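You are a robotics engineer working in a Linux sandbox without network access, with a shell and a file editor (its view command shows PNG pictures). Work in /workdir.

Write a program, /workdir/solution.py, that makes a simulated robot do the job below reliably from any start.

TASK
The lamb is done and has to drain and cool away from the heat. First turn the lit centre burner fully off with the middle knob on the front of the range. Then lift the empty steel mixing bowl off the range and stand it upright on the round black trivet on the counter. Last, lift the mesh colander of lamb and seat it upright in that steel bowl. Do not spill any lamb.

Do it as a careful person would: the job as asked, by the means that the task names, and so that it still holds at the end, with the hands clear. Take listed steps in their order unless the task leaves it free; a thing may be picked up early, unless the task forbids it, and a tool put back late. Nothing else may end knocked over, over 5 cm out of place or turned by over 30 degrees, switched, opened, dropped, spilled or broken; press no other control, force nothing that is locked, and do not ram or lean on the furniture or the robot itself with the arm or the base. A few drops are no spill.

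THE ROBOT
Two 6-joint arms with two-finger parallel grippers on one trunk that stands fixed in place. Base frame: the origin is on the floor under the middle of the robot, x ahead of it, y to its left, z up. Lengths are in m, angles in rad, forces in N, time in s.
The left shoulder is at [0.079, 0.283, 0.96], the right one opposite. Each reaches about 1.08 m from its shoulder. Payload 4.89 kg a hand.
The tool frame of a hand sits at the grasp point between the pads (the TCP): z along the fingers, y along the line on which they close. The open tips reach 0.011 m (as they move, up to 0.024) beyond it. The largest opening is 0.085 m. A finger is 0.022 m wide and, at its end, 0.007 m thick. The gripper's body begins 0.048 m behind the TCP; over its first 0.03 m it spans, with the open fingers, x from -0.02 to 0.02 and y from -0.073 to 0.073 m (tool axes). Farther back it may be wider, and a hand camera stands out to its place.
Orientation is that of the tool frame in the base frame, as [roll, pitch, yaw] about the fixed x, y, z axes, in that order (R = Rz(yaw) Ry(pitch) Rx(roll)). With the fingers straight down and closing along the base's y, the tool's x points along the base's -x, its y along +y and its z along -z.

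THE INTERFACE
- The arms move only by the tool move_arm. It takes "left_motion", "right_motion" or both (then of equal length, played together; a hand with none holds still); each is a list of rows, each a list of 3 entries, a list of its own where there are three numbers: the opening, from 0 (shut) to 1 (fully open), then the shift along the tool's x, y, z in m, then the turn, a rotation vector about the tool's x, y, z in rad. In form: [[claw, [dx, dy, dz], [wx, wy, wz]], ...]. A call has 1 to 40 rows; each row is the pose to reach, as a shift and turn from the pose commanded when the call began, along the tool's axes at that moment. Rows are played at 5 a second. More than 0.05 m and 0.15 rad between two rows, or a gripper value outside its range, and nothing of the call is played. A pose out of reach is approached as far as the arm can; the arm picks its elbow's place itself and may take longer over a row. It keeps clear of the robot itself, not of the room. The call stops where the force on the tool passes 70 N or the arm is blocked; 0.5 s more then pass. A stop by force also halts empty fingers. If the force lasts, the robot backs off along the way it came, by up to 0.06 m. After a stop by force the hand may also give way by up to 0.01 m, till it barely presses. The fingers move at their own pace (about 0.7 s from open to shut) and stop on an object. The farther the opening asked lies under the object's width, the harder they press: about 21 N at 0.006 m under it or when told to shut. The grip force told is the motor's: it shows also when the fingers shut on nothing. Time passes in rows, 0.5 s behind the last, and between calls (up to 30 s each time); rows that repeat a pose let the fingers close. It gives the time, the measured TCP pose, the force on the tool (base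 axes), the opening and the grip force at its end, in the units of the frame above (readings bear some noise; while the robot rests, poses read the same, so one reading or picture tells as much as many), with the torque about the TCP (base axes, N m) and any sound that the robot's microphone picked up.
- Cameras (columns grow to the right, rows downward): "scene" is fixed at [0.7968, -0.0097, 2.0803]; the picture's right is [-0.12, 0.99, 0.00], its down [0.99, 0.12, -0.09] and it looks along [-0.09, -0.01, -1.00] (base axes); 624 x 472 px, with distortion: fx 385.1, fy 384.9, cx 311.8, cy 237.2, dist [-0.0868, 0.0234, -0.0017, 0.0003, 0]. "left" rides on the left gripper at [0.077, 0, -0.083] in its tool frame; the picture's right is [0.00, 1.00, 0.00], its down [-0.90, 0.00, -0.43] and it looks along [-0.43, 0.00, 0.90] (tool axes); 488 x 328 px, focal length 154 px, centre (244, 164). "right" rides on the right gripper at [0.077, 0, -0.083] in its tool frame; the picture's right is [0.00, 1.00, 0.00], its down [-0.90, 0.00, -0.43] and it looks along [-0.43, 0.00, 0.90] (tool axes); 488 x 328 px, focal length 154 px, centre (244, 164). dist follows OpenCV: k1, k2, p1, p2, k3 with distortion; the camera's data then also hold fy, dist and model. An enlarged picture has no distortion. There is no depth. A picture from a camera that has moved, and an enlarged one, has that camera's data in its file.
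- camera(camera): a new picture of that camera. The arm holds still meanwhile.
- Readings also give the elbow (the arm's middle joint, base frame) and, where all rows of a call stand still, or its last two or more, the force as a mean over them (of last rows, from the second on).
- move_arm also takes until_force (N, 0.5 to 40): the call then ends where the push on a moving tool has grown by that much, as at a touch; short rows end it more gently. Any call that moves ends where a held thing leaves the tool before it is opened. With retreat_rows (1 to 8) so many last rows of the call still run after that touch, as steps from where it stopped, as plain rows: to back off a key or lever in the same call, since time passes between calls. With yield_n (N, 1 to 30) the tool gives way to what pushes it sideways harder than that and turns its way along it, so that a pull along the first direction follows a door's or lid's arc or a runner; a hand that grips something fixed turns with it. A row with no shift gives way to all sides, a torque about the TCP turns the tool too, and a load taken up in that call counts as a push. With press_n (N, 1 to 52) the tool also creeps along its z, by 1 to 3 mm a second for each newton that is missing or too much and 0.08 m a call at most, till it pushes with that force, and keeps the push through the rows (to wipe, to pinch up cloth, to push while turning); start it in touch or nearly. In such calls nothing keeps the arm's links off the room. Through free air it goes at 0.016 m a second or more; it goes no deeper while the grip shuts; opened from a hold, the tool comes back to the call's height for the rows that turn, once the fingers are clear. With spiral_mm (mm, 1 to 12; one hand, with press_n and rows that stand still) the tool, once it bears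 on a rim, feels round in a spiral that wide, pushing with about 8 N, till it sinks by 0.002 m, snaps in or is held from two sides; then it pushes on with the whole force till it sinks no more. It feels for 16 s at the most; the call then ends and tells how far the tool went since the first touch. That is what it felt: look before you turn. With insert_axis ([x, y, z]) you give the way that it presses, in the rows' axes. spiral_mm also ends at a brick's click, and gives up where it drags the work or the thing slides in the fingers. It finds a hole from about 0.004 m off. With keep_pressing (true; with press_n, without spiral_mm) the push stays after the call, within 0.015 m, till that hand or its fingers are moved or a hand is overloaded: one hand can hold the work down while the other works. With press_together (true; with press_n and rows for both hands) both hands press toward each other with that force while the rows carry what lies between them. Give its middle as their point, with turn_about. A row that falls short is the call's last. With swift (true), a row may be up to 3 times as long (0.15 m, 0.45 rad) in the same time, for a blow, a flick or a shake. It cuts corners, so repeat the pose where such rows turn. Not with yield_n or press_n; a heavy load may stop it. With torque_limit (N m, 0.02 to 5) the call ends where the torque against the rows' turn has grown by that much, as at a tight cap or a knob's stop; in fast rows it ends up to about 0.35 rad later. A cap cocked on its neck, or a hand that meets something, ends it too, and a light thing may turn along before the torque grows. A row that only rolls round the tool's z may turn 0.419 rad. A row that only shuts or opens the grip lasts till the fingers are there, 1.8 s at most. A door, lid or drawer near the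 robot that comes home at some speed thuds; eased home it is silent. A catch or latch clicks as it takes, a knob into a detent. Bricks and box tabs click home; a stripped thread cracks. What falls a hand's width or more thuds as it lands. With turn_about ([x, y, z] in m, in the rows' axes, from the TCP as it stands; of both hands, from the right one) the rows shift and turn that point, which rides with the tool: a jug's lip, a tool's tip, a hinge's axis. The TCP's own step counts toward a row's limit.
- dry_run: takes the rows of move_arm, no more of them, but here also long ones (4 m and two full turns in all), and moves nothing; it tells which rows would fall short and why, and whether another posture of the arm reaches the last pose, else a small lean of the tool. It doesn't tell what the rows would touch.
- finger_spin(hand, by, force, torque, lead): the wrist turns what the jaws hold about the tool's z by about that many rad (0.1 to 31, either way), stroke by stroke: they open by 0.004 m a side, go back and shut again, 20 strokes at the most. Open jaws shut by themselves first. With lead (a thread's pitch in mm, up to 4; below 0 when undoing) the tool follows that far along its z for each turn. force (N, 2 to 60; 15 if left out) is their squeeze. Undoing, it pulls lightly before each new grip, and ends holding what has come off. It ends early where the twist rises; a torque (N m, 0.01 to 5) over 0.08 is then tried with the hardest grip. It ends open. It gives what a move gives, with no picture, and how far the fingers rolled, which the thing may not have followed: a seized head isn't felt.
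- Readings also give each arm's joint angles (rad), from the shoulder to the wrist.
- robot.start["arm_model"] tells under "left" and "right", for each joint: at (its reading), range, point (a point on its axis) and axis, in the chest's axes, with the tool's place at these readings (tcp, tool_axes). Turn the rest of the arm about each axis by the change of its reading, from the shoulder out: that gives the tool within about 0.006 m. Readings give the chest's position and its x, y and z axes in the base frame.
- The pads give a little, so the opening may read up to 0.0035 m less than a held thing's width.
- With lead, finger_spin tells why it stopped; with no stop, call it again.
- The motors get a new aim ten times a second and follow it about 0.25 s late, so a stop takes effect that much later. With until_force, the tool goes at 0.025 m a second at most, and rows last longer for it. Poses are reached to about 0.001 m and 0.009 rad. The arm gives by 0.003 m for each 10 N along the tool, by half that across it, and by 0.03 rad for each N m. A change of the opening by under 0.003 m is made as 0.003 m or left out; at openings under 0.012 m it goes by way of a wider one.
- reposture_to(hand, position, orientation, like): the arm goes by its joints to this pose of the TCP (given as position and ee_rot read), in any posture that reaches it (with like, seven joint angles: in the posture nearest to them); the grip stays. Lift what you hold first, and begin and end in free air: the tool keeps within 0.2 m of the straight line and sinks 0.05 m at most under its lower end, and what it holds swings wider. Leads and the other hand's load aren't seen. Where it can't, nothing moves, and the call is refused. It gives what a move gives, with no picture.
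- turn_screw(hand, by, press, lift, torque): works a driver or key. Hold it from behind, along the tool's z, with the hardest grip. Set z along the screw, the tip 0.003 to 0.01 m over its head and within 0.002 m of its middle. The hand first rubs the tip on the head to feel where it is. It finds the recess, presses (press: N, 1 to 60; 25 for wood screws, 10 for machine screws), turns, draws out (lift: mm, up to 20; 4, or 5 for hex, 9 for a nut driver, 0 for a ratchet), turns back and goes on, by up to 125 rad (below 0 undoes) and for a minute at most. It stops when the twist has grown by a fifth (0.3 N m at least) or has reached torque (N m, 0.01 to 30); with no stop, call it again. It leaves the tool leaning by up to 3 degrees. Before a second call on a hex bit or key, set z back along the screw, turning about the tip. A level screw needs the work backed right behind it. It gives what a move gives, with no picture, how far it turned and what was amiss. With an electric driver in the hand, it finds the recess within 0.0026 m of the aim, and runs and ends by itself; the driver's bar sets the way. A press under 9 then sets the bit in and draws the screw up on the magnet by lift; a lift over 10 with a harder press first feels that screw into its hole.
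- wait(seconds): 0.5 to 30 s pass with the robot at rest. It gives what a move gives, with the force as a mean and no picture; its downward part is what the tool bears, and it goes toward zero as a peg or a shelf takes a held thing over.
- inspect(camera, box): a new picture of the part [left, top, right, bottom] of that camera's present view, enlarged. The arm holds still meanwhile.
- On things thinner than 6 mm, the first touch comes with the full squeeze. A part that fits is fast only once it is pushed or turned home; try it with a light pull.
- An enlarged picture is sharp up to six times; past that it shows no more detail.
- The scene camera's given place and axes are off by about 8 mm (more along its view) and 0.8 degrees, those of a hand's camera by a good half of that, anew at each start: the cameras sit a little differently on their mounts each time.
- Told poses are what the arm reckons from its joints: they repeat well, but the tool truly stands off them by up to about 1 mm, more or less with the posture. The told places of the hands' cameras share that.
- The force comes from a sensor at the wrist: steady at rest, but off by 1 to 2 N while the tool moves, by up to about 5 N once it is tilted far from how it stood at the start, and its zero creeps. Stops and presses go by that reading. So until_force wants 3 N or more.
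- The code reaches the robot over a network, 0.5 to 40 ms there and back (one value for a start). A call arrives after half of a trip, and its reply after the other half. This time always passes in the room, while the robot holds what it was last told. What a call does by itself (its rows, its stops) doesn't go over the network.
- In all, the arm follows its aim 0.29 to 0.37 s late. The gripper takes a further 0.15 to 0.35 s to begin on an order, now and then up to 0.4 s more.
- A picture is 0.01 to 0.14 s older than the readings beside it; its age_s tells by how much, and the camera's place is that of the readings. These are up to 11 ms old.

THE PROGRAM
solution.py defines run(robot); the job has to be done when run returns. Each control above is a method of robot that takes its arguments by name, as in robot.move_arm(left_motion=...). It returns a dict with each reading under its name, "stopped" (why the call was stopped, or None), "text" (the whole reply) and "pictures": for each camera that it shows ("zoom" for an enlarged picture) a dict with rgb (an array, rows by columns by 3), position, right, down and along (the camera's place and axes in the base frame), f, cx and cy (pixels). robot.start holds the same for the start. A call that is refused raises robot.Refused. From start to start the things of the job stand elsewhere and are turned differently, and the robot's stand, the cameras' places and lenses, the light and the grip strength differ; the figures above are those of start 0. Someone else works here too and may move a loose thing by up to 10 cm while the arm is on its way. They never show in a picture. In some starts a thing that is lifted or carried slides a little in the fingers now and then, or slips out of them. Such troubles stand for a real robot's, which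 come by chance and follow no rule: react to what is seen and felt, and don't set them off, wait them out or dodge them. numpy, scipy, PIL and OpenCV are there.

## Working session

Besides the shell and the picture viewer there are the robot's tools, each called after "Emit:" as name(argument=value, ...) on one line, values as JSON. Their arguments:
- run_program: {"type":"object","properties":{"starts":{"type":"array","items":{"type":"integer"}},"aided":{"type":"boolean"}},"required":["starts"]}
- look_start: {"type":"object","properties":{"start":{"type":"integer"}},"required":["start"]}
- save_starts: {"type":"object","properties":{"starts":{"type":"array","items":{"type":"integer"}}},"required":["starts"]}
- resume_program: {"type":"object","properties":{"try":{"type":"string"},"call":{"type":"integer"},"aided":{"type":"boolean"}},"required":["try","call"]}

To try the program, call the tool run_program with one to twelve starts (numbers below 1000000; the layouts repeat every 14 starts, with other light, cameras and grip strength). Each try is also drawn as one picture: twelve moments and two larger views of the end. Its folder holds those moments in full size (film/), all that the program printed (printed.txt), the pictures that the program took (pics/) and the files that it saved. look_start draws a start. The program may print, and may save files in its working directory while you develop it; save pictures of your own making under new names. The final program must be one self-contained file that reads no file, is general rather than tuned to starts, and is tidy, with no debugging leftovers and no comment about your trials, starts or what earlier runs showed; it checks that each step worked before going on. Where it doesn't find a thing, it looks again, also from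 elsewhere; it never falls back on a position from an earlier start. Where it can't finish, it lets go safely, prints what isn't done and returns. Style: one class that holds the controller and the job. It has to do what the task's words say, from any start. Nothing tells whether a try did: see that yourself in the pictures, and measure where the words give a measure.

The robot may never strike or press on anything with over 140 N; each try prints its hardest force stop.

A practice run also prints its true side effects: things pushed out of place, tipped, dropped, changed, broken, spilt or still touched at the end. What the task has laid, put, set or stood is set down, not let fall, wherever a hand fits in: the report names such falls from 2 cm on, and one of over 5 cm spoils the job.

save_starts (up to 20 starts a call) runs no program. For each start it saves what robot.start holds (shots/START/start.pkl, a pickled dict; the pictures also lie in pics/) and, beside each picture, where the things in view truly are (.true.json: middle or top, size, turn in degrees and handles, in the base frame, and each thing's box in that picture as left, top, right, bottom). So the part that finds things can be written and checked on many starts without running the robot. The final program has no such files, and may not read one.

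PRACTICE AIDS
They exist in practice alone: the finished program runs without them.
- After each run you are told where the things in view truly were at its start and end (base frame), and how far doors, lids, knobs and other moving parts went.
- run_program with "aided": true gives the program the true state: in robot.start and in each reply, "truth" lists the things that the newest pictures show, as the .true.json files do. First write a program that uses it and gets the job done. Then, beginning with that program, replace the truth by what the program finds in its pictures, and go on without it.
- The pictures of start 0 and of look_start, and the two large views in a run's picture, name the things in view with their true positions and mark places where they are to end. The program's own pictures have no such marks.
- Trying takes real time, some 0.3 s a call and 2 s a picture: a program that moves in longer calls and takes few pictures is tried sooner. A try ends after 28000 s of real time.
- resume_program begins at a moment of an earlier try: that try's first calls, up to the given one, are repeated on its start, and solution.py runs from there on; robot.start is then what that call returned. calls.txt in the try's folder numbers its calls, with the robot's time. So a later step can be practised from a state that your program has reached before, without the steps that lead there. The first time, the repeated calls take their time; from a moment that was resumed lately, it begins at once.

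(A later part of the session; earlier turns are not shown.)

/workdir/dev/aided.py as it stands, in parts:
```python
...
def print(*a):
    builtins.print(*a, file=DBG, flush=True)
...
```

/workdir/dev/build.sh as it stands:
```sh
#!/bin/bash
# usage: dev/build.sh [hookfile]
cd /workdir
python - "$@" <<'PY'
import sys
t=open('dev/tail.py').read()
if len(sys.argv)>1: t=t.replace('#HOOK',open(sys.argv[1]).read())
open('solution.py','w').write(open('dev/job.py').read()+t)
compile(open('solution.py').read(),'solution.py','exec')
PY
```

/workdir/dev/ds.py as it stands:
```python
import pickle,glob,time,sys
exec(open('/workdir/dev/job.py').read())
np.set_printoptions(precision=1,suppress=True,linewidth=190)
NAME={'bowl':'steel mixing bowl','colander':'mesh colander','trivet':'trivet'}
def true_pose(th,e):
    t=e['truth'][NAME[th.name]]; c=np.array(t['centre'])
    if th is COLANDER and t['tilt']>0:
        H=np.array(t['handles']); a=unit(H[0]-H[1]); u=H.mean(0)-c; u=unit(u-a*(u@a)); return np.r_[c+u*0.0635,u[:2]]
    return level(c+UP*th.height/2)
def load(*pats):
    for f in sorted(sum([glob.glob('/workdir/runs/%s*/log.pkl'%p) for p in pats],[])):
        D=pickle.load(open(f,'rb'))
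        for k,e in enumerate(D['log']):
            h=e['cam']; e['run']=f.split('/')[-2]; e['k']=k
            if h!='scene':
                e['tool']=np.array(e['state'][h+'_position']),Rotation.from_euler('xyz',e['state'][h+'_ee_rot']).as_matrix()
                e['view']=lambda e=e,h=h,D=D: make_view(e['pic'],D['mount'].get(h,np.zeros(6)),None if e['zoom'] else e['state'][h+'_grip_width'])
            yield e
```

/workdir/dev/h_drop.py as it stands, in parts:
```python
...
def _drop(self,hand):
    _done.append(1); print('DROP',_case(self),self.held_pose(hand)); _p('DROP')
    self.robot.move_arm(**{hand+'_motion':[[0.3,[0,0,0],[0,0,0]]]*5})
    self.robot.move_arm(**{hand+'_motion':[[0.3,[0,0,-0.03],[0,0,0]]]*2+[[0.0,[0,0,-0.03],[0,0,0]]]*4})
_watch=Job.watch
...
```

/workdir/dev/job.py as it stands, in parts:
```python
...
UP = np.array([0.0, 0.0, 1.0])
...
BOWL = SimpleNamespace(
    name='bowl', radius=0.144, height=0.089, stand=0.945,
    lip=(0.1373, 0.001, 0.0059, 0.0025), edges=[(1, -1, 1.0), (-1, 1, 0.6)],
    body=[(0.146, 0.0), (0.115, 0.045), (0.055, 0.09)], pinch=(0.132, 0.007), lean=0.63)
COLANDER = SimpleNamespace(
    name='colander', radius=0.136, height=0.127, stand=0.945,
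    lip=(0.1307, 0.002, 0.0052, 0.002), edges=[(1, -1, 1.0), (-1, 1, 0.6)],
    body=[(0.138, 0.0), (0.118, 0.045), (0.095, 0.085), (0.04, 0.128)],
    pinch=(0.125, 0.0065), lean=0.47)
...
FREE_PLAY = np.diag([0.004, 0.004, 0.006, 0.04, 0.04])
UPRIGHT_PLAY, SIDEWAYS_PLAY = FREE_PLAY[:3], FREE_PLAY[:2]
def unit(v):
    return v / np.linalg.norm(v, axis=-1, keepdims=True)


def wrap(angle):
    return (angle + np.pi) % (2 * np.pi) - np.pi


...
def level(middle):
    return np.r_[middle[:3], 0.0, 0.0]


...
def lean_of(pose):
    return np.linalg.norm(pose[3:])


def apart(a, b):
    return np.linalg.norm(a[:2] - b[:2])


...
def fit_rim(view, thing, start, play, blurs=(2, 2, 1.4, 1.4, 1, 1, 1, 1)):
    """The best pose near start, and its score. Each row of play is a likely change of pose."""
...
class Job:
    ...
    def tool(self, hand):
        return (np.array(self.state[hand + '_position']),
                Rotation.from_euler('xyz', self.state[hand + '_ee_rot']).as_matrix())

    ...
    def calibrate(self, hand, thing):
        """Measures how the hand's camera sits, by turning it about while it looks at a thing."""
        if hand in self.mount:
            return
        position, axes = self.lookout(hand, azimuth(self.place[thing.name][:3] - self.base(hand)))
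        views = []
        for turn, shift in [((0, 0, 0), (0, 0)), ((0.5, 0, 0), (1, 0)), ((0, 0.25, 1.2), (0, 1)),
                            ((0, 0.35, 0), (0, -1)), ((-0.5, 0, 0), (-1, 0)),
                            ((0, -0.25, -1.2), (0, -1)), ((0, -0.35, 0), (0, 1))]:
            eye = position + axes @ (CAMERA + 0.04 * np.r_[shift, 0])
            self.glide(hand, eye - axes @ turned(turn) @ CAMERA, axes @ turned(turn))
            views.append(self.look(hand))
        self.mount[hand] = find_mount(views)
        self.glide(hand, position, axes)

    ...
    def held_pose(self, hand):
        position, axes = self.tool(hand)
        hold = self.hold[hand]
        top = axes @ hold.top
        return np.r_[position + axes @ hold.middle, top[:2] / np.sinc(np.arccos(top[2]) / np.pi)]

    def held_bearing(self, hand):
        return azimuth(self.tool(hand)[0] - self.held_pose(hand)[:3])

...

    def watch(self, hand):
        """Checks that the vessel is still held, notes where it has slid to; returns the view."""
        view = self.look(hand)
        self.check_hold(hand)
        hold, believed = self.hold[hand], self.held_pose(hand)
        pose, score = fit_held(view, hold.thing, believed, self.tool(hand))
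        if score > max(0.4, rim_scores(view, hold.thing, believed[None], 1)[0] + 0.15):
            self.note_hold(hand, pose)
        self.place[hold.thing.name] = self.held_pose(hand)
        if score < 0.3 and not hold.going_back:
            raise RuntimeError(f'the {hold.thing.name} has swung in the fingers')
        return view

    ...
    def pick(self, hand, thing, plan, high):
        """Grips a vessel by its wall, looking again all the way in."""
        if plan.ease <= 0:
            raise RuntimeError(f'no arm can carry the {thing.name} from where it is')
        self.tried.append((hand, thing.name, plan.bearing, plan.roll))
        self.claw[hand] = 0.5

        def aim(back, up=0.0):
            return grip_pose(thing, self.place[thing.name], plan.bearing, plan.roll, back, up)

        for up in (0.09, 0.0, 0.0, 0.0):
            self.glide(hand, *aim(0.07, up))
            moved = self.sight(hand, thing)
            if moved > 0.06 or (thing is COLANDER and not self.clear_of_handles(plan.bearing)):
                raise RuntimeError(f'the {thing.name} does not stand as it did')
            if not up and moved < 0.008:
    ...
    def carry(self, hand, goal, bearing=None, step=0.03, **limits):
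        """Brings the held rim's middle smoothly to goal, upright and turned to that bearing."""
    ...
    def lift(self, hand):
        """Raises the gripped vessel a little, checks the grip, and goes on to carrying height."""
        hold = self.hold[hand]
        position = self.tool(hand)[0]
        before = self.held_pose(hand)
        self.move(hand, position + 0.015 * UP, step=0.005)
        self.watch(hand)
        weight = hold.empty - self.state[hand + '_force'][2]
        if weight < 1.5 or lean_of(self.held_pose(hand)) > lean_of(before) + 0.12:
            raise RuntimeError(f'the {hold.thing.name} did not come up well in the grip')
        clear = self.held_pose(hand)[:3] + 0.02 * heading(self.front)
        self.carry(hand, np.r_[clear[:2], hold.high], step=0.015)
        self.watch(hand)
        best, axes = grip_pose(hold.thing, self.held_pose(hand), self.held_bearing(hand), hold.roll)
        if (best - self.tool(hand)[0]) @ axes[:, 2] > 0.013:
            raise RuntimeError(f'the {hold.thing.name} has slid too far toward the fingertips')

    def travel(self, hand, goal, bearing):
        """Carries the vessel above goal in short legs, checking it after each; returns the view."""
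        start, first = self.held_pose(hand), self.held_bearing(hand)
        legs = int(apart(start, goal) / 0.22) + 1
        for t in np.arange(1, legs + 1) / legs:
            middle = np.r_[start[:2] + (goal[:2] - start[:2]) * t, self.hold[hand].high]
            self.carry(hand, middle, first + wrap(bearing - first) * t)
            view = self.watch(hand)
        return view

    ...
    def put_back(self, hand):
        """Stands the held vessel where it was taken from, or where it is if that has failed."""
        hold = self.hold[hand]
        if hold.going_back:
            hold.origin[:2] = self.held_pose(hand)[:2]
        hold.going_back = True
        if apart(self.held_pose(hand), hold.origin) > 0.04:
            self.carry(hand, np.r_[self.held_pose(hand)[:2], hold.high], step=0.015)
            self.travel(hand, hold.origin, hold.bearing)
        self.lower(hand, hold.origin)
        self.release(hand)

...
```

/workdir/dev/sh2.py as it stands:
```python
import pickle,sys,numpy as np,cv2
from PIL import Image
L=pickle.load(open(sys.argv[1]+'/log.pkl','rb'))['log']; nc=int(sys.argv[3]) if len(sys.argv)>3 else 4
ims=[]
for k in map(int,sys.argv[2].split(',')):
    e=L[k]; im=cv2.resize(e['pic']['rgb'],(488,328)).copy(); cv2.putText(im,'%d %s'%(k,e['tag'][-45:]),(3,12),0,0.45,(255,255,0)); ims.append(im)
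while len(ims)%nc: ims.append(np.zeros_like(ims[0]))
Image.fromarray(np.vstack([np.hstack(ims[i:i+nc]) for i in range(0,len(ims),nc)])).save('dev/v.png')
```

```bash
cd /workdir && sed -n '/DROP/,$p' runs/029_start30006/dbg.txt | cut -c1-190 | sed 's/watch>watch/watch/;s/deliver>deliver/deliver/' | head -48; echo ======; sed -n '/DROP/,$p' runs/029_start30005/dbg.txt | cut -c1-190 | sed 's/watch>watch/watch/;s/deliver>deliver/deliver/' | head -28
```

```text
DROP
#198 t=275.2 pic 51 right seat_colander>deliver>lower>lower>watch
     fit_held colander [ 0.704  -0.3853  1.0865] lean 6.5 ERR [-15.2  -6.3  16.4] (tilt 2) score 0.57; believed score -0.09 shift [  4.   1. -25. 138.  29.]
     watch right F [-0.9, -0.1, -0.9] T [0.1, -0.22, 0.0] w 0.0143 g 22.8 -> [ 0.704  -0.3853  1.0865] lean 6.5 ERR [-15.2  -6.3  16.4] (tilt 2)
#200 t=278.1 STOP seat_colander>deliver>lower>lower>move right stopped in row 4 (right hand): the force on the tool changed by as much as was asked; the commanded pose now lies on th
     lower miss 0.0125 F [0.4, -0.5, -0.7]
#207 t=287.0 pic 52 right seat_colander>deliver>sight
     find_rim colander n=1 [ 0.7194 -0.3732  1.0894] lean 0.2 ERR [-13.3  -2.1  16.9] (tilt 6) score 0.65
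     find_near colander [ 0.7188 -0.3732  1.0905] lean 0.0 ERR [-14.2  -2.2  18. ] (tilt 6) score 0.65
#209 t=291.6 pic 53 scene seat_colander
     find_rim colander n=1 [ 0.7312 -0.3681  1.0879] lean 0.0 ERR [-1.8  2.9 15.4] (tilt 6) score 0.55
     find_handles None
#212 t=298.2 pic 54 right seat_colander>pick>sight
     find_rim colander n=1 [ 0.7256 -0.3674  1.0854] lean 0.0 ERR [-7.4  3.6 12.9] (tilt 6) score 0.65
     find_near colander [ 0.7255 -0.3673  1.0855] lean 0.0 ERR [-7.5  3.7 13. ] (tilt 6) score 0.65
     find_handles None
#215 t=301.3 pic 55 right seat_colander>pick>sight
     find_rim colander n=1 [ 0.7107 -0.363   1.088 ] lean 0.0 ERR [-22.3   8.   15.5] (tilt 6) score 0.55
     find_near colander [ 0.7107 -0.363   1.088 ] lean 0.0 ERR [-22.3   8.   15.5] (tilt 6) score 0.55
     find_handles None
#218 t=304.3 pic 56 right seat_colander>pick>sight
     find_rim colander n=1 [ 0.7071 -0.3617  1.0895] lean 0.0 ERR [-25.9   9.3  17. ] (tilt 6) score 0.56
     find_near colander [ 0.7071 -0.3617  1.0896] lean 0.0 ERR [-25.9   9.3  17.1] (tilt 6) score 0.56
     find_handles None
#224 t=313.1 pic 57 right seat_colander>pick
     fit_held colander [ 0.7138 -0.366   1.0823] lean 4.5 ERR [-11.3  -3.2   9. ] (tilt 7) score 0.56; believed score 0.39 shift [  7.  -4.  -7. -76.  18.]
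     pick right colander ease 0.60 bearing 0 roll 1 end 0 w 0.0136 empty -0.9
#227 t=315.5 pic 58 right seat_colander>lift>watch
     fit_held colander [ 0.7177 -0.3672  1.0757] lean 1.9 ERR [-6.4 -2.2  5.2] (tilt 1) score 0.48; believed score 0.17 shift [  3.  -1. -21. 108. -17.]
     watch right F [-0.1, -2.4, -2.0] T [0.15, -0.13, -0.21] w 0.0127 g 22.8 -> [ 0.7177 -0.3672  1.0757] lean 1.9 ERR [-6.4 -2.2  5.2] (tilt 1)
#231 t=319.4 pic 59 right clear_hands>put_back>lower>lower>watch
     fit_held colander [ 0.7096 -0.3602  1.0776] lean 12.2 ERR [ 1.2 -1.1  2.5] (tilt 12) score 0.77; believed score 0.16 shift [  3.   1. -27. 182.  14.]
     watch right F [0.0, -0.6, -1.5] T [0.09, -0.18, 0.01] w 0.0115 g 22.5 -> [ 0.7096 -0.3602  1.0776] lean 12.2 ERR [ 1.2 -1.1  2.5] (tilt 12)
#233 t=323.3 STOP clear_hands>put_back>lower>lower>move right stopped in row 8 (right hand): the force on the tool changed by as much as was asked; the commanded pose now lies on the row's l
     lower miss 0.0015 F [-0.2, -1.0, -2.2]
#240 t=335.1 pic 60 scene seat_colander
     find_rim colander n=1 [ 0.7054 -0.3636  1.0686] lean 0.0 ERR [11.4  0.4 -3.9] (tilt 5) score 0.58
     find_handles None
#243 t=341.6 pic 61 right seat_colander>pick>sight
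     find_rim colander n=1 [ 0.694 -0.367  1.074] lean 0.0 ERR [-0.  -3.   1.5] (tilt 5) score 0.54
     find_near colander [ 0.6944 -0.3671  1.0751] lean 3.8 ERR [-2.5 -0.1  2.7] (tilt 5) score 0.68
     find_handles 77
#246 t=344.7 pic 62 right seat_colander>pick>sight
     find_rim colander n=1 [ 0.7    -0.3661  1.0716] lean 3.8 ERR [ 3.1  0.8 -0.8] (tilt 5) score 0.75
     find_near colander [ 0.7001 -0.366   1.0718] lean 3.7 ERR [ 3.   0.7 -0.6] (tilt 5) score 0.75
#252 t=357.8 pic 63 right seat_colander>pick
     fit_held colander [ 0.7015 -0.3685  1.0757] lean 2.6 ERR [ -5.8  -4.7 -11.7] (tilt 6) score 0.33; believed score 0.02 shift [  1.  -3.   4. -59.  -2.]
#259 t=368.8 pic 64 scene seat_colander
======
DROP
#150 t=205.8 pic 38 left seat_colander>hand_over>lift>watch
#152 t=210.5 pic 39 scene seat_colander
     find_rim colander n=1 None
     find_rim colander n=1 None
     find_rim colander n=52 [0.8824 0.4504 1.0664] lean 13.0 ERR [ 5.8 -0.6  6.5] (tilt 13) score 0.52
     find_near colander [0.8824 0.4505 1.0661] lean 12.8 ERR [ 5.5 -0.5  6.2] (tilt 13) score 0.52
     find_handles None
#155 t=219.1 pic 40 left seat_colander>hand_over>pick>sight
     find_rim colander n=1 [0.8792 0.4517 1.057 ] lean 12.8 ERR [ 2.4  0.7 -2.9] (tilt 13) score 0.76
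     find_near colander [0.8801 0.4516 1.0556] lean 13.4 ERR [ 3.8  0.3 -4.2] (tilt 13) score 0.76
     find_handles None
#158 t=222.0 pic 41 left seat_colander>hand_over>pick>sight
     find_rim colander n=1 [0.8703 0.4514 1.061 ] lean 13.4 ERR [-6.   0.1  1.2] (tilt 13) score 0.67
     find_near colander [0.8697 0.4521 1.0628] lean 12.9 ERR [-7.5  0.1  2.9] (tilt 13) score 0.75
     find_handles None
#161 t=225.0 pic 42 left seat_colander>hand_over>pick>sight
     find_rim colander n=1 [0.8688 0.4519 1.0629] lean 12.9 ERR [-8.4 -0.1  3. ] (tilt 13) score 0.74
     find_near colander [0.8702 0.4518 1.0624] lean 13.1 ERR [-6.7 -0.4  2.5] (tilt 13) score 0.74
     find_handles None
#167 t=233.7 pic 43 left seat_colander>hand_over>pick
     fit_held colander [0.8738 0.4479 1.0634] lean 14.9 ERR [2.2 1.3 1. ] (tilt 15) score 0.62; believed score 0.17 shift [  4.  -4.   1. -38. -10.]
     pick left colander ease 0.51 bearing -21 roll -1 end -36 w 0.0108 empty 1.5
#170 t=236.0 pic 44 left seat_colander>hand_over>lift>watch
     fit_held colander [0.8741 0.4433 1.0693] lean 11.8 ERR [ 0.7 -2.1  1.2] (tilt 11) score 0.72; believed score 0.12 shift [  0.  -4.  -9.  50. -37.]
     watch left F [0.0, 0.6, -3.5] T [0.19, 0.47, -0.11] w 0.0103 g 31.4 -> [0.8741 0.4433 1.0693] lean 11.8 ERR [ 0.7 -2.1  1.2] (tilt 11)
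#173 t=240.2 pic 45 left seat_colander>hand_over>lift>watch
     fit_held colander [0.8542 0.4434 1.1726] lean 0.5 ERR [ 1.7 -1.4  0.1] (tilt 1) score 0.75; believed score 0.74 shift [ 1.  0. -1. -2. -1.]
```

```bash
cd /workdir && sed -n 140,158p runs/029_start30001/calls.txt | cut -c1-260
```

```text
140 195.0 s wait
141 195.0 s camera
142 197.3 s move_arm
143 198.6 s move_arm
144 200.7 s move_arm
145 202.0 s move_arm
146 203.7 s move_arm
147 205.5 s move_arm
148 206.8 s move_arm
149 208.1 s move_arm
150 209.0 s move_arm
151 210.3 s move_arm
152 211.2 s move_arm
153 212.6 s move_arm
154 213.5 s move_arm
155 219.2 s move_arm
156 220.7 s move_arm
157 221.7 s wait
158 221.7 s camera
```

```bash
cd /workdir && cat > dev/t.py <<'EOF'
exec(open('/workdir/dev/ds.py').read())
import multiprocessing as mp,re
cv2.setNumThreads(1)
E=[e for e in load('017','018','029') if e['cam']!='scene' and not e['zoom'] and e['tag'].endswith('sight') and e['tag']!='stand_bowl>sight' and '30003' not in e['run'] and '30002' not in e['run']]
def tip_play(view,thing,pose):
    out=unit((view.eye-pose[:3])*[1,1,0]); side=np.cross(UP,out)
    return np.vstack([UPRIGHT_PLAY/2, 0.06*np.r_[thing.radius*UP,out[:2]], np.r_[0,0,0,0.04*side[:2]]])
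def one(k):
    e=E[k]; th=COLANDER if e['tag'].startswith('seat') else BOWL
    T=open('runs/%s/dbg.txt'%e['run']).read().split('\n')
    i=[k for k,l in enumerate(T) if l.startswith('#') and ' pic %d '%e['k'] in l][0]
    l=[l for l in T[i+1:i+4] if 'find_rim' in l and 'None' not in l]
    if not l or 'lean 0.0' not in l[0]: return None
    pose=level(np.array(re.search(r'\[([^\]]*)\]',l[0]).group(1).split(),float))
    v=e['view'](); tp=true_pose(th,e); t=e['truth'][NAME[th.name]]['tilt']
    u,us=fit_rim(v,th,pose,UPRIGHT_PLAY); a,as_=fit_rim(v,th,pose,FREE_PLAY/2); b,bs=fit_rim(v,th,pose,tip_play(v,th,pose),(3,2,2,1.4,1.4,1,1,1,1))
    f=lambda p:[np.linalg.norm((p-tp)[:3])*1000,np.degrees(np.linalg.norm((p-tp)[3:]))]
    return e['run'],e['k'],th.name,t,np.array([us*100,*f(u),as_*100,*f(a),bs*100,*f(b)])
O=[o for o in mp.Pool(2).map(one,range(len(E))) if o]
for o in O:
    if o[3]>=2 or o[4][6]-o[4][0]>10: print(*o)
A=np.array([o[4] for o in O if o[3]==0]); print(len(A)); print(np.percentile(np.c_[A,A[:,3]-A[:,0],A[:,6]-A[:,0]],[50,90,100],axis=0))
EOF
time python dev/t.py
```

```text
017_start6 44 colander 1 [66.1 10.1  1.4 82.3  1.9  0.4 77.2  6.4  0.5]
029_start30006 54 colander 6 [65.4 14.6  5.7 70.6 10.3  3.8 70.5 10.3  3.8]
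029_start30006 55 colander 6 [55.  25.   5.7 56.  23.4  5.4 55.  24.   5.4]
029_start30006 56 colander 6 [55.5 29.   5.7 56.9 28.9  5.3 54.5 31.3  6. ]
029_start30006 61 colander 5 [56.4  5.4  4.7 68.1  5.2  1.2 64.5  3.9  3.5]
105
[[76.3  2.7  0.  79.   2.6  0.7 78.9  2.6  0.7  1.7  1.4]
 [87.2  4.4  0.  87.8  4.   1.3 87.7  3.9  1.2  4.2  4.2]
 [89.1  8.7  0.  89.4 16.4  2.  89.5 16.3  2.2  8.9  9.7]]
real	0m10.257s
user	0m17.356s
sys	0m0.832s
```

```bash
cd /workdir && python - <<'EOF'
s=open('dev/job.py').read()
def rep(a,b):
    global s
    assert s.count(a)==1,(s.count(a),a); s=s.replace(a,b)
rep("((0, -0.25, -1.2), (0, -1)), ((0, -0.35, 0), (0, 1))]","((0, -0.25, -1.2), (-1, -1)), ((0, -0.35, 0), (1, 1))]")
rep('''    def watch(self, hand):
''','''    def bears(self, hand):
        """True if the hand feels the weight of what it holds."""
        return self.hold[hand].empty - self.state[hand + '_force'][2] > 1.5

    def watch(self, hand):
''')
rep('''        weight = hold.empty - self.state[hand + '_force'][2]
        if weight < 1.5 or lean_of(self.held_pose(hand)) > lean_of(before) + 0.12:
''','''        if not self.bears(hand) or lean_of(self.held_pose(hand)) > lean_of(before) + 0.12:
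''')
rep('''        if (best - self.tool(hand)[0]) @ axes[:, 2] > 0.013:
''','''        if not self.bears(hand) or (best - self.tool(hand)[0]) @ axes[:, 2] > 0.013:
''')
rep('''        start, first = self.held_pose(hand), self.held_bearing(hand)
        legs''','''        hold, start, first = self.hold[hand], self.held_pose(hand), self.held_bearing(hand)
        legs''')
rep('''            middle = np.r_[start[:2] + (goal[:2] - start[:2]) * t, self.hold[hand].high]
            self.carry(hand, middle, first + wrap(bearing - first) * t)
            view = self.watch(hand)
''','''            middle = np.r_[start[:2] + (goal[:2] - start[:2]) * t, hold.high]
            self.carry(hand, middle, first + wrap(bearing - first) * t)
            view = self.watch(hand)
            if not self.bears(hand):
                raise RuntimeError(f'the {hold.thing.name} has sagged onto something')
''')
rep('''        """Stands the held vessel where it was taken from, or where it is if that has failed."""
        hold = self.hold[hand]
        if hold.going_back:
''','''        """Stands the held vessel where it was taken from, or, if it can't go there, where it is."""
        hold = self.hold[hand]
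        self.state = self.robot.wait(seconds=0.5)
        if hold.going_back or not self.bears(hand):
''')
rep('''        self.claw[hand] = 0.5

        def aim''','''        nested = thing is COLANDER and apart(self.place['colander'], self.place['bowl']) < 0.1
        self.claw[hand] = 0.3 if nested else 0.5

        def aim''')
open('dev/job.py','w').write(s)
h=open('dev/h_drop.py').read()
h=h.replace("""[[0.3,[0,0,-0.03],[0,0,0]]]*2+[[0.0,[0,0,-0.03],[0,0,0]]]*4""","""[[0.3,[0,0,-0.03],[0,0,0]]]*2+[[0.0,[0,0,-0.03],[0,0,0]]]*4""")
open('dev/h_drop.py','w').write(h)
EOF
dev/build.sh dev/h_drop.py
```

```text
(no output)
```

Emit:
run_program(starts=[30001,30003,30006,30007,30008,30009,30010,30011], aided=true)

```text
start 30001: the program ran to its end; ended at 349 s after 244 calls; force stops 0; side effects: none; picture: runs/030_start30001/film.png
truly, at the start (base frame, m): centre burner knob middle [0.715, 0.25, 0.832], turned to 90.0 degrees (shut 0.0, open 165.0); steel mixing bowl middle [0.891, 0.029, 0.99], turned -90.0 degrees; trivet middle [0.733, -0.412, 0.929], turned 21.0 degrees; mesh colander middle [0.881, 0.479, 1.009], turned -90.0 degrees; bowl top [0.891, 0.029, 0.949], turned -90.0 degrees; wooden spatula middle [0.81, 0.194, 0.949], turned 84.0 degrees
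truly, at the end (base frame, m): centre burner knob middle [0.715, 0.25, 0.832], turned to -0.0 degrees (shut 0.0, open 165.0); steel mixing bowl middle [0.732, -0.414, 0.983], turned -91.0 degrees; trivet middle [0.733, -0.412, 0.929], turned 21.0 degrees; mesh colander middle [0.732, -0.411, 1.006], turned -108.0 degrees; bowl top [0.732, -0.414, 0.942], turned -91.0 degrees
truly, parts that move: centre burner knob turns from 0 (shut) to 165 (open) degrees: 90 at the start, -0 to 90.5 on the way, -0 at the end; back left burner knob turns from 0 (shut) to 165 (open) degrees: 0 at the start, 0 to 0 on the way, 0 at the end; front left burner knob turns from 0 (shut) to 165 (open) degrees: 0 at the start, 0 to 0 on the way, 0 at the end; oven light knob turns from 0 (shut) to 90 (open) degrees: 0 at the start, 0 to 0 on the way, 0 at the end; front right burner knob turns from 0 (shut) to 165 (open) degrees: 0 at the start, 0 to 0 on the way, 0 at the end; back right burner knob turns from 0 (shut) to 165 (open) degrees: 0 at the start, 0 to 0 on the way, 0 at the end; oven dial turns from 0 (shut) to 260 (open) degrees: 0 at the start, 0 to 0 on the way, 0 at the end; oven door turns from 0 (shut) to 88 (open) degrees: -0 at the start, -0 to -0 on the way, -0 at the end
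DROP ('bowl', 2) [ 0.8739  0.0234  1.0841 -0.029  -0.0158]
Setback: the bowl has slid too far toward the fingertips
Done: the burner is off, and the colander sits in the bowl on the trivet.

start 30003: the program ran to its end; ended at 338 s after 238 calls; force stops 0; side effects: none; picture: runs/030_start30003/film.png
truly, at the start (base frame, m): centre burner knob middle [0.765, 0.2, 0.832], turned to 90.0 degrees (shut 0.0, open 165.0); steel mixing bowl middle [0.941, -0.021, 0.99], turned -90.0 degrees; trivet middle [0.819, -0.437, 0.929], turned 76.0 degrees; mesh colander middle [0.931, 0.429, 1.009], turned -90.0 degrees; bowl top [0.941, -0.021, 0.949], turned -90.0 degrees; front left burner knob middle [0.765, 0.355, 0.832], turned to 0.0 degrees (shut 0.0, open 165.0); back left burner knob middle [0.765, 0.44, 0.832], turned to 0.0 degrees (shut 0.0, open 165.0); oven light knob middle [0.765, 0.525, 0.832], turned to 0.0 degrees (shut 0.0, open 90.0); wooden spatula middle [0.86, 0.144, 0.949], turned 84.0 degrees
truly, at the end (base frame, m): centre burner knob middle [0.765, 0.2, 0.832], turned to -0.0 degrees (shut 0.0, open 165.0); steel mixing bowl middle [0.812, -0.436, 0.983], turned -90.0 degrees; trivet middle [0.819, -0.437, 0.929], turned 76.0 degrees; mesh colander middle [0.813, -0.436, 1.006], turned -106.0 degrees; bowl top [0.812, -0.436, 0.942], turned -90.0 degrees
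truly, parts that move: centre burner knob turns from 0 (shut) to 165 (open) degrees: 90 at the start, -0 to 90 on the way, -0 at the end; front left burner knob turns from 0 (shut) to 165 (open) degrees: 0 at the start, 0 to 0 on the way, 0 at the end; back left burner knob turns from 0 (shut) to 165 (open) degrees: 0 at the start, 0 to 0 on the way, 0 at the end; oven light knob turns from 0 (shut) to 90 (open) degrees: 0 at the start, 0 to 0 on the way, 0 at the end; front right burner knob turns from 0 (shut) to 165 (open) degrees: 0 at the start, 0 to 0 on the way, 0 at the end; back right burner knob turns from 0 (shut) to 165 (open) degrees: 0 at the start, 0 to 0 on the way, 0 at the end; oven dial turns from 0 (shut) to 260 (open) degrees: 0 at the start, 0 to 0 on the way, 0 at the end; oven door turns from 0 (shut) to 88 (open) degrees: -0 at the start, -0 to -0 on the way, -0 at the end
DROP ('bowl', 4) [ 0.8206 -0.4373  1.0838 -0.0041 -0.0054]
Setback: the bowl has sagged onto something
Done: the burner is off, and the colander sits in the bowl on the trivet.

start 30006: the program ran to its end; ended at 409 s after 287 calls; force stops 0; side effects: none; picture: runs/030_start30006/film.png
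truly, at the start (base frame, m): centre burner knob middle [0.715, 0.2, 0.832], turned to 90.0 degrees (shut 0.0, open 165.0); steel mixing bowl middle [0.891, -0.021, 0.99], turned -90.0 degrees; trivet middle [0.711, -0.379, 0.929], turned -94.0 degrees; mesh colander middle [0.881, 0.429, 1.009], turned -90.0 degrees; bowl top [0.891, -0.021, 0.949], turned -90.0 degrees; wooden spatula middle [0.81, 0.144, 0.949], turned 84.0 degrees
truly, at the end (base frame, m): centre burner knob middle [0.715, 0.2, 0.832], turned to -0.0 degrees (shut 0.0, open 165.0); steel mixing bowl middle [0.717, -0.383, 0.983], turned -92.0 degrees; trivet middle [0.711, -0.379, 0.929], turned -94.0 degrees; mesh colander middle [0.747, -0.373, 1.013], turned -95.0 degrees; bowl top [0.717, -0.383, 0.942], turned -92.0 degrees
truly, parts that move: centre burner knob turns from 0 (shut) to 165 (open) degrees: 90 at the start, -0 to 90.8 on the way, -0 at the end; back left burner knob turns from 0 (shut) to 165 (open) degrees: 0 at the start, 0 to 0 on the way, 0 at the end; front left burner knob turns from 0 (shut) to 165 (open) degrees: 0 at the start, 0 to 0 on the way, 0 at the end; oven light knob turns from 0 (shut) to 90 (open) degrees: 0 at the start, 0 to 0 on the way, 0 at the end; front right burner knob turns from 0 (shut) to 165 (open) degrees: 0 at the start, 0 to 0 on the way, 0 at the end; back right burner knob turns from 0 (shut) to 165 (open) degrees: 0 at the start, 0 to 0 on the way, 0 at the end; oven dial turns from 0 (shut) to 260 (open) degrees: 0 at the start, 0 to 0 on the way, 0 at the end; oven door turns from 0 (shut) to 88 (open) degrees: -0 at the start, -0 to -0 on the way, -0 at the end
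DROP ('colander', 'low') [ 0.7133 -0.3838  1.0847 -0.0106 -0.0131]
Setback: the colander does not stand well on the bowl
Setback: the fingers did not close well on the colander
Setback: the fingers did not close well on the colander
Setback: the fingers met the colander too early
Setback: the fingers met the colander too early
Not done: seating the colander in the bowl

start 30007: the program ran to its end; ended at 362 s after 245 calls; force stops 0; side effects: none; picture: runs/030_start30007/film.png
truly, at the start (base frame, m): centre burner knob middle [0.715, 0.25, 0.832], turned to 90.0 degrees (shut 0.0, open 165.0); steel mixing bowl middle [0.891, 0.029, 0.99], turned -90.0 degrees; trivet middle [0.73, -0.298, 0.929], turned -180.0 degrees; mesh colander middle [0.881, 0.479, 1.009], turned -90.0 degrees; bowl top [0.891, 0.029, 0.949], turned -90.0 degrees
truly, at the end (base frame, m): centre burner knob middle [0.715, 0.25, 0.832], turned to -0.0 degrees (shut 0.0, open 165.0); steel mixing bowl middle [0.729, -0.297, 0.983], turned -91.0 degrees; trivet middle [0.73, -0.298, 0.929], turned -180.0 degrees; mesh colander middle [0.721, -0.298, 1.006], turned -96.0 degrees; bowl top [0.729, -0.297, 0.942], turned -91.0 degrees
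truly, parts that move: centre burner knob turns from 0 (shut) to 165 (open) degrees: 90 at the start, -0 to 91.8 on the way, -0 at the end; back left burner knob turns from 0 (shut) to 165 (open) degrees: 0 at the start, 0 to 0 on the way, 0 at the end; front left burner knob turns from 0 (shut) to 165 (open) degrees: 0 at the start, 0 to 0 on the way, 0 at the end; oven light knob turns from 0 (shut) to 90 (open) degrees: 0 at the start, 0 to 0 on the way, 0 at the end; front right burner knob turns from 0 (shut) to 165 (open) degrees: 0 at the start, 0 to 0 on the way, 0 at the end; back right burner knob turns from 0 (shut) to 165 (open) degrees: 0 at the start, 0 to 0 on the way, 0 at the end; oven dial turns from 0 (shut) to 260 (open) degrees: 0 at the start, 0 to 0 on the way, 0 at the end; oven door turns from 0 (shut) to 88 (open) degrees: -0 at the start, -0 to -0 on the way, -0 at the end
Setback: FORCED redo colander
Setback: the fingers met the colander too early
Setback: the fingers met the colander too early
Setback: the fingers met the colander too early
Setback: the colander has slid too far toward the fingertips
Not done: seating the colander in the bowl

start 30008: the program ran to its end; ended at 414 s after 291 calls; force stops 0; side effects: none; picture: runs/030_start30008/film.png
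truly, at the start (base frame, m): centre burner knob middle [0.766, 0.2, 0.832], turned to 90.0 degrees (shut 0.0, open 165.0); steel mixing bowl middle [0.941, -0.022, 0.99], turned -90.0 degrees; trivet middle [0.803, -0.319, 0.929], turned 44.0 degrees; mesh colander middle [0.931, 0.429, 1.009], turned -90.0 degrees; bowl top [0.941, -0.022, 0.949], turned -90.0 degrees
truly, at the end (base frame, m): centre burner knob middle [0.766, 0.2, 0.832], turned to -0.0 degrees (shut 0.0, open 165.0); steel mixing bowl middle [0.8, -0.321, 0.983], turned -90.0 degrees; trivet middle [0.803, -0.319, 0.929], turned 44.0 degrees; mesh colander middle [0.8, -0.319, 1.006], turned -104.0 degrees; bowl top [0.8, -0.321, 0.942], turned -90.0 degrees
truly, parts that move: centre burner knob turns from 0 (shut) to 165 (open) degrees: 90 at the start, -0 to 90 on the way, -0 at the end; back left burner knob turns from 0 (shut) to 165 (open) degrees: 0 at the start, 0 to 0 on the way, 0 at the end; front left burner knob turns from 0 (shut) to 165 (open) degrees: 0 at the start, 0 to 0 on the way, 0 at the end; oven light knob turns from 0 (shut) to 90 (open) degrees: 0 at the start, 0 to 0 on the way, 0 at the end; front right burner knob turns from 0 (shut) to 165 (open) degrees: 0 at the start, 0 to 0 on the way, 0 at the end; back right burner knob turns from 0 (shut) to 165 (open) degrees: 0 at the start, 0 to 0 on the way, 0 at the end; oven dial turns from 0 (shut) to 260 (open) degrees: 0 at the start, 0 to 0 on the way, 0 at the end; oven door turns from 0 (shut) to 88 (open) degrees: -0 at the start, -0 to -0 on the way, -0 at the end
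DROP ('colander', 3) [ 0.9143  0.2777  1.171  -0.0111 -0.026 ]
Setback: the colander slipped out of the fingers
Setback: the fingers did not close well on the colander
Setback: the colander has slid too far toward the fingertips
Done: the burner is off, and the colander sits in the bowl on the trivet.

start 30009: the program ran to its end; ended at 343 s after 248 calls; force stops 0; side effects: none; picture: runs/030_start30009/film.png
truly, at the start (base frame, m): centre burner knob middle [0.766, 0.2, 0.832], turned to 90.0 degrees (shut 0.0, open 165.0); steel mixing bowl middle [0.941, -0.022, 0.99], turned -90.0 degrees; trivet middle [0.797, -0.491, 0.929], turned -40.0 degrees; mesh colander middle [0.931, 0.429, 1.009], turned -90.0 degrees; bowl top [0.941, -0.022, 0.949], turned -90.0 degrees; wooden spatula middle [0.86, 0.144, 0.949], turned 84.0 degrees; front left burner knob middle [0.766, 0.355, 0.832], turned to 0.0 degrees (shut 0.0, open 165.0)
truly, at the end (base frame, m): centre burner knob middle [0.766, 0.2, 0.832], turned to -0.0 degrees (shut 0.0, open 165.0); steel mixing bowl middle [0.795, -0.495, 0.983], turned -89.0 degrees; trivet middle [0.797, -0.491, 0.929], turned -40.0 degrees; mesh colander middle [0.796, -0.494, 1.006], turned -108.0 degrees; bowl top [0.795, -0.495, 0.942], turned -89.0 degrees
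truly, parts that move: centre burner knob turns from 0 (shut) to 165 (open) degrees: 90 at the start, -0 to 92.7 on the way, -0 at the end; front left burner knob turns from 0 (shut) to 165 (open) degrees: 0 at the start, 0 to 0 on the way, 0 at the end; back left burner knob turns from 0 (shut) to 165 (open) degrees: 0 at the start, 0 to 0 on the way, 0 at the end; oven light knob turns from 0 (shut) to 90 (open) degrees: 0 at the start, 0 to 0 on the way, 0 at the end; front right burner knob turns from 0 (shut) to 165 (open) degrees: 0 at the start, 0 to 0 on the way, 0 at the end; back right burner knob turns from 0 (shut) to 165 (open) degrees: 0 at the start, 0 to 0 on the way, 0 at the end; oven dial turns from 0 (shut) to 260 (open) degrees: 0 at the start, 0 to 0 on the way, 0 at the end; oven door turns from 0 (shut) to 88 (open) degrees: -0 at the start, -0 to -0 on the way, -0 at the end
Setback: FORCED redo bowl
Done: the burner is off, and the colander sits in the bowl on the trivet.

start 30010: the program ran to its end; ended at 394 s after 266 calls; force stops 0; side effects: none; picture: runs/030_start30010/film.png
truly, at the start (base frame, m): centre burner knob middle [0.716, 0.15, 0.832], turned to 90.0 degrees (shut 0.0, open 165.0); steel mixing bowl middle [0.891, -0.072, 0.99], turned -90.0 degrees; trivet middle [0.752, -0.459, 0.929], turned -71.0 degrees; mesh colander middle [0.881, 0.379, 1.009], turned -90.0 degrees; bowl top [0.891, -0.072, 0.949], turned -90.0 degrees; oven dial middle [0.715, -0.175, 0.832], turned to 0.0 degrees (shut 0.0, open 260.0); back right burner knob middle [0.715, -0.09, 0.832], turned to 0.0 degrees (shut 0.0, open 165.0)
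truly, at the end (base frame, m): centre burner knob middle [0.716, 0.15, 0.832], turned to -0.0 degrees (shut 0.0, open 165.0); steel mixing bowl middle [0.736, -0.471, 0.983], turned -94.0 degrees; trivet middle [0.752, -0.459, 0.929], turned -71.0 degrees; mesh colander middle [0.722, -0.469, 1.006], turned -110.0 degrees; bowl top [0.736, -0.471, 0.942], turned -94.0 degrees
truly, parts that move: centre burner knob turns from 0 (shut) to 165 (open) degrees: 90 at the start, -0 to 90 on the way, -0 at the end; oven dial turns from 0 (shut) to 260 (open) degrees: 0 at the start, 0 to 0 on the way, 0 at the end; back right burner knob turns from 0 (shut) to 165 (open) degrees: 0 at the start, 0 to 0 on the way, 0 at the end; back left burner knob turns from 0 (shut) to 165 (open) degrees: 0 at the start, 0 to 0 on the way, 0 at the end; oven light knob turns from 0 (shut) to 90 (open) degrees: 0 at the start, 0 to 0 on the way, 0 at the end; front left burner knob turns from 0 (shut) to 165 (open) degrees: 0 at the start, 0 to 0 on the way, 0 at the end; front right burner knob turns from 0 (shut) to 165 (open) degrees: 0 at the start, 0 to 0 on the way, 0 at the end; oven door turns from 0 (shut) to 88 (open) degrees: -0 at the start, -0 to -0 on the way, -0 at the end
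DROP ('colander', 'top') [ 0.754  -0.4585  1.1812 -0.0195 -0.0244]
Setback: the right arm fell short
While clearing the right hand: the colander slipped out of the fingers
Setback: the fingers met the colander too early
Setback: the fingers met the colander too early
Setback: the fingers did not close well on the colander
Setback: the fingers met the colander too early
Not done: seating the colander in the bowl

start 30011: the program ran to its end; ended at 303 s after 214 calls; force stops 0; side effects: none; picture: runs/030_start30011/film.png
truly, at the start (base frame, m): centre burner knob middle [0.716, 0.25, 0.832], turned to 90.0 degrees (shut 0.0, open 165.0); steel mixing bowl middle [0.891, 0.028, 0.99], turned -90.0 degrees; trivet middle [0.769, -0.455, 0.929], turned 99.0 degrees; mesh colander middle [0.881, 0.479, 1.009], turned -90.0 degrees; bowl top [0.891, 0.028, 0.949], turned -90.0 degrees; wooden spatula middle [0.81, 0.194, 0.949], turned 84.0 degrees; front left burner knob middle [0.716, 0.405, 0.832], turned to 0.0 degrees (shut 0.0, open 165.0); back left burner knob middle [0.716, 0.49, 0.832], turned to 0.0 degrees (shut 0.0, open 165.0)
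truly, at the end (base frame, m): centre burner knob middle [0.716, 0.25, 0.832], turned to -0.0 degrees (shut 0.0, open 165.0); steel mixing bowl middle [0.766, -0.457, 0.983], turned -91.0 degrees; trivet middle [0.769, -0.455, 0.929], turned 99.0 degrees; mesh colander middle [0.767, -0.456, 1.006], turned -106.0 degrees; bowl top [0.766, -0.457, 0.942], turned -91.0 degrees
truly, parts that move: centre burner knob turns from 0 (shut) to 165 (open) degrees: 90 at the start, -0 to 90.8 on the way, -0 at the end; front left burner knob turns from 0 (shut) to 165 (open) degrees: 0 at the start, 0 to 0 on the way, 0 at the end; back left burner knob turns from 0 (shut) to 165 (open) degrees: 0 at the start, 0 to 0 on the way, 0 at the end; oven light knob turns from 0 (shut) to 90 (open) degrees: 0 at the start, 0 to 0 on the way, 0 at the end; front right burner knob turns from 0 (shut) to 165 (open) degrees: 0 at the start, 0 to 0 on the way, 0 at the end; back right burner knob turns from 0 (shut) to 165 (open) degrees: 0 at the start, 0 to 0 on the way, 0 at the end; oven dial turns from 0 (shut) to 260 (open) degrees: 0 at the start, 0 to 0 on the way, 0 at the end; oven door turns from 0 (shut) to 88 (open) degrees: -0 at the start, -0 to -0 on the way, -0 at the end
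DROP ('colander', 6) [ 0.8811  0.0273  1.0842 -0.0268 -0.0044]
Done: the burner is off, and the colander sits in the bowl on the trivet.
```

```bash
cd /workdir && awk '/seat_colander>deliver>sight/{f=1} f' runs/030_start30007/dbg.txt | cut -c1-250 | sed 's/watch>watch/watch/;s/deliver>deliver/deliver/;s/the force on the tool changed.*has come//' | grep -v "find_rim\|find_handles"| head -50; echo =====; sed -n '/DROP/,$p' runs/030_start30006/dbg.txt | cut -c1-250 | sed 's/watch>watch/watch/;s/deliver>deliver/deliver/;s/the force on the tool changed.*has come//' | grep -v "find_rim\|find_handles"| head -40
```

```text
=====
DROP
#198 t=273.7 pic 51 right seat_colander>deliver>lower>lower>watch
     fit_held colander [ 0.6992 -0.3821  1.0899] lean 7.8 ERR [-19.4   1.1  19. ] (tilt 3) score 0.65; believed score 0.16 shift [ -0.   6. -22. 151.  13.]
     watch right F [-0.7, -0.7, -0.5] T [0.16, -0.2, -0.05] w 0.0139 g 22.6 -> [ 0.6992 -0.3821  1.0899] lean 7.8 ERR [-19.4   1.1  19. ] (tilt 3)
#200 t=276.8 STOP seat_colander>deliver>lower>lower>move right stopped in row 5 (right hand): the force on the tool changed by as much as was asked; the commanded pose now lies on the row's line, as far along as the tool got [0.6031, -0.4303,
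     lower miss 0.0089 F [1.0, -0.4, 0.2]
#207 t=285.7 pic 52 right seat_colander>deliver>sight
     find_near colander [ 0.7111 -0.3767  1.0999] lean 0.0 ERR [-26.9  -2.7  26.4] (tilt 8) score 0.60
#209 t=290.5 pic 53 scene seat_colander
#212 t=297.5 pic 54 right seat_colander>pick>sight
     find_near colander [ 0.7174 -0.3662  1.0993] lean 0.0 ERR [-20.6   7.8  25.8] (tilt 8) score 0.58
#215 t=300.6 pic 55 right seat_colander>pick>sight
     find_near colander [ 0.6997 -0.3596  1.0993] lean 0.0 ERR [-38.3  14.4  25.8] (tilt 8) score 0.48
#218 t=303.6 pic 56 right seat_colander>pick>sight
     find_near colander [ 0.6885 -0.3563  1.1025] lean 0.0 ERR [-49.5  17.7  29. ] (tilt 8) score 0.49
#221 t=306.8 pic 57 right seat_colander>pick>sight
     find_near colander [ 0.6827 -0.3547  1.1052] lean 0.0 ERR [-55.3  19.3  31.7] (tilt 8) score 0.48
#227 t=315.4 pic 58 right seat_colander>pick
     fit_held colander [ 0.6829 -0.362   1.1029] lean 4.5 ERR [-56.1  16.9  29.6] (tilt 8) score 0.48; believed score 0.23 shift [  0.  -7.  -2.  15. -77.]
#234 t=327.0 pic 59 scene seat_colander
#237 t=333.5 pic 60 right seat_colander>pick>sight
     find_near colander [ 0.719  -0.3812  1.1017] lean 0.0 ERR [-19.   -7.2  28.2] (tilt 8) score 0.54
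#240 t=336.6 pic 61 right seat_colander>pick>sight
     find_near colander [ 0.7075 -0.3874  1.1021] lean 0.0 ERR [-30.5 -13.4  28.6] (tilt 8) score 0.54
#243 t=339.7 pic 62 right seat_colander>pick>sight
     find_near colander [ 0.7207 -0.3821  1.0915] lean 0.0 ERR [-17.3  -8.1  18. ] (tilt 8) score 0.52
#246 t=342.8 pic 63 right seat_colander>pick>sight
     find_near colander [ 0.7212 -0.3824  1.0918] lean 0.0 ERR [-16.8  -8.4  18.3] (tilt 8) score 0.54
#248 t=347.8 STOP seat_colander>pick>move right stopped in row 2 (right hand): the force on the tool changed by as much as was asked; the commanded pose now lies on the row's line, as far along as the tool got [0.6054, -0.3829, 1.0679] [-0.4, -0.6, 0
#252 t=351.5 pic 64 right seat_colander>pick
     fit_held colander [ 0.7228 -0.3774  1.0879] lean 2.8 ERR [-21.1  -9.5  10.4] (tilt 14) score 0.27; believed score 0.15 shift [ 2.  5. -4. -0. 50.]
#259 t=363.5 pic 65 scene seat_colander
#262 t=369.5 pic 66 right seat_colander>pick>sight
     find_near colander [ 0.7319 -0.3777  1.0827] lean 12.3 ERR [-2.2  2.4  6.7] (tilt 14) score 0.68
#265 t=373.8 pic 67 right seat_colander>pick>sight
     find_near colander [ 0.7378 -0.3789  1.078 ] lean 12.9 ERR [4.1 1.6 2.1] (tilt 14) score 0.57
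#267 t=376.9 STOP seat_colander>pick>move right stopped in row 1 (right hand): the force on the tool changed by as much as was asked; the commanded pose now lies on the row's line, as far along as the tool got [0.604, -0.3449, 1.0751] [-0.3, -1.1, -1
#272 t=383.6 pic 68 scene seat_colander
#275 t=390.2 pic 69 right seat_colander>pick>sight
     find_near colander [ 0.7352 -0.3809  1.077 ] lean 14.7 ERR [2.1 0.1 2.6] (tilt 14) score 0.62
```

```bash
cd /workdir && tail -60 runs/030_start30007/dbg.txt | cut -c1-290 | sed 's/watch>watch/watch/;s/deliver>deliver/deliver/;s/the force on the tool changed.*tool got//' | grep -v "find_rim\|find_handles"| head -42; python dev/sh2.py runs/030_start30006 52,54,55,57,60,61,66,67 4
```

```text
#178 t=252.4 pic 46 right seat_colander>pick>sight
     find_near colander [ 0.7298 -0.2962  1.0693] lean 0.0 ERR [ 0.8  1.8 -0.2] (tilt 0) score 0.74
#181 t=255.5 pic 47 right seat_colander>pick>sight
     find_near colander [ 0.728  -0.2961  1.0712] lean 0.0 ERR [-1.   1.9  1.7] (tilt 0) score 0.69
#183 t=260.2 STOP seat_colander>pick>move right stopped in row 2 (right hand):  [0.6079, -0.2964, 1.0555] [-1.3, 1.4, 1.0] 0.0245 []
#188 t=268.0 pic 48 scene seat_colander
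#191 t=274.8 pic 49 right seat_colander>pick>sight
     find_near colander [ 0.7304 -0.2984  1.0697] lean 0.0 ERR [ 0.4 -0.4  0.2] (tilt 0) score 0.74
#194 t=277.9 pic 50 right seat_colander>pick>sight
     find_near colander [ 0.7283 -0.2997  1.0713] lean 0.0 ERR [-1.7 -1.7  1.8] (tilt 0) score 0.76
#196 t=282.9 STOP seat_colander>pick>move right stopped in row 2 (right hand):  [0.6106, -0.2989, 1.052] [-0.8, 2.4, 1.9] 0.0245 []
#201 t=290.7 pic 51 scene seat_colander
#204 t=296.7 pic 52 right seat_colander>pick>sight
     find_near colander [ 0.7304 -0.2941  1.0723] lean 0.0 ERR [0.4 3.9 2.8] (tilt 0) score 0.69
#207 t=299.8 pic 53 right seat_colander>pick>sight
     find_near colander [ 0.7294 -0.2953  1.0703] lean 0.0 ERR [-0.6  2.7  0.8] (tilt 0) score 0.70
#209 t=304.8 STOP seat_colander>pick>move right stopped in row 2 (right hand):  [0.6158, -0.2642, 1.0519] [-1.3, 1.9, 1.7] 0.0245 []
#214 t=311.8 pic 54 scene seat_colander
#217 t=318.7 pic 55 right seat_colander>pick>sight
     find_near colander [ 0.7315 -0.2984  1.0695] lean 0.0 ERR [ 1.5 -0.4 -0. ] (tilt 0) score 0.73
#220 t=321.8 pic 56 right seat_colander>pick>sight
     find_near colander [ 0.7248 -0.2995  1.0736] lean 0.0 ERR [-5.2 -1.5  4.1] (tilt 0) score 0.73
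#222 t=327.0 STOP seat_colander>pick>move right stopped in row 2 (right hand):  [0.6137, -0.2694, 1.0518] [0.6, 2.2, 2.2] 0.0241 []
#226 t=330.9 pic 57 right seat_colander>pick
     fit_held colander [ 0.7285 -0.3014  1.0709] lean 1.1 ERR [ 0.8 -0.2  0.4] (tilt 1) score 0.62; believed score 0.51 shift [  4.  -2.  -3. -20.  -3.]
     pick right colander ease 0.72 bearing -15 roll -1 end -20 w 0.0119 empty 1.6
#229 t=333.6 pic 58 right seat_colander>lift>watch
     fit_held colander [ 0.7285 -0.3028  1.0745] lean 3.2 ERR [ 2.6 -0.8  0.1] (tilt 4) score 0.74; believed score 0.08 shift [  1.  -1. -12.  76. -26.]
     watch right F [-1.0, 1.4, -3.3] T [-0.07, 0.32, -0.1] w 0.0108 g 25.7 -> [ 0.7285 -0.3028  1.0745] lean 3.2 ERR [ 2.6 -0.8  0.1] (tilt 4)
#232 t=337.8 pic 59 right seat_colander>lift>watch
     fit_held colander [ 0.7089 -0.302   1.1822] lean 0.4 ERR [ 1.9 -1.4  0.7] (tilt 1) score 0.55; believed score 0.54 shift [-0. -0. -0.  1.  1.]
     watch right F [-1.5, 2.4, -3.4] T [-0.21, 0.28, -0.14] w 0.0108 g 25.9 -> [ 0.7092 -0.3019  1.1823] lean 0.3 ERR [ 2.3 -1.2  0.8] (tilt 1)
#237 t=345.5 pic 60 right clear_hands>put_back>lower>lower>watch
     fit_held colander [ 0.7261 -0.3002  1.0877] lean 0.8 ERR [ 4.1 -2.  -0.8] (tilt 1) score 0.70; believed score 0.65 shift [ 1. -0. -1.  2.  8.]
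     watch right F [-1.0, 1.7, -2.8] T [-0.1, 0.36, -0.1] w 0.0108 g 25.3 -> [ 0.725  -0.3002  1.0888] lean 0.3 ERR [ 3.1 -1.5  0.3] (tilt 1)
#239 t=349.6 STOP clear_hands>put_back>lower>lower>move right stopped in row 12 (right hand):  [0.6081, -0.266, 1.0512] [-1.4, 1.8, -2.3] 0.0112 []
     lower miss -0.0062 F [-1.4, 1.8, -2.3]
END t=361.7 cpu 28.7
```

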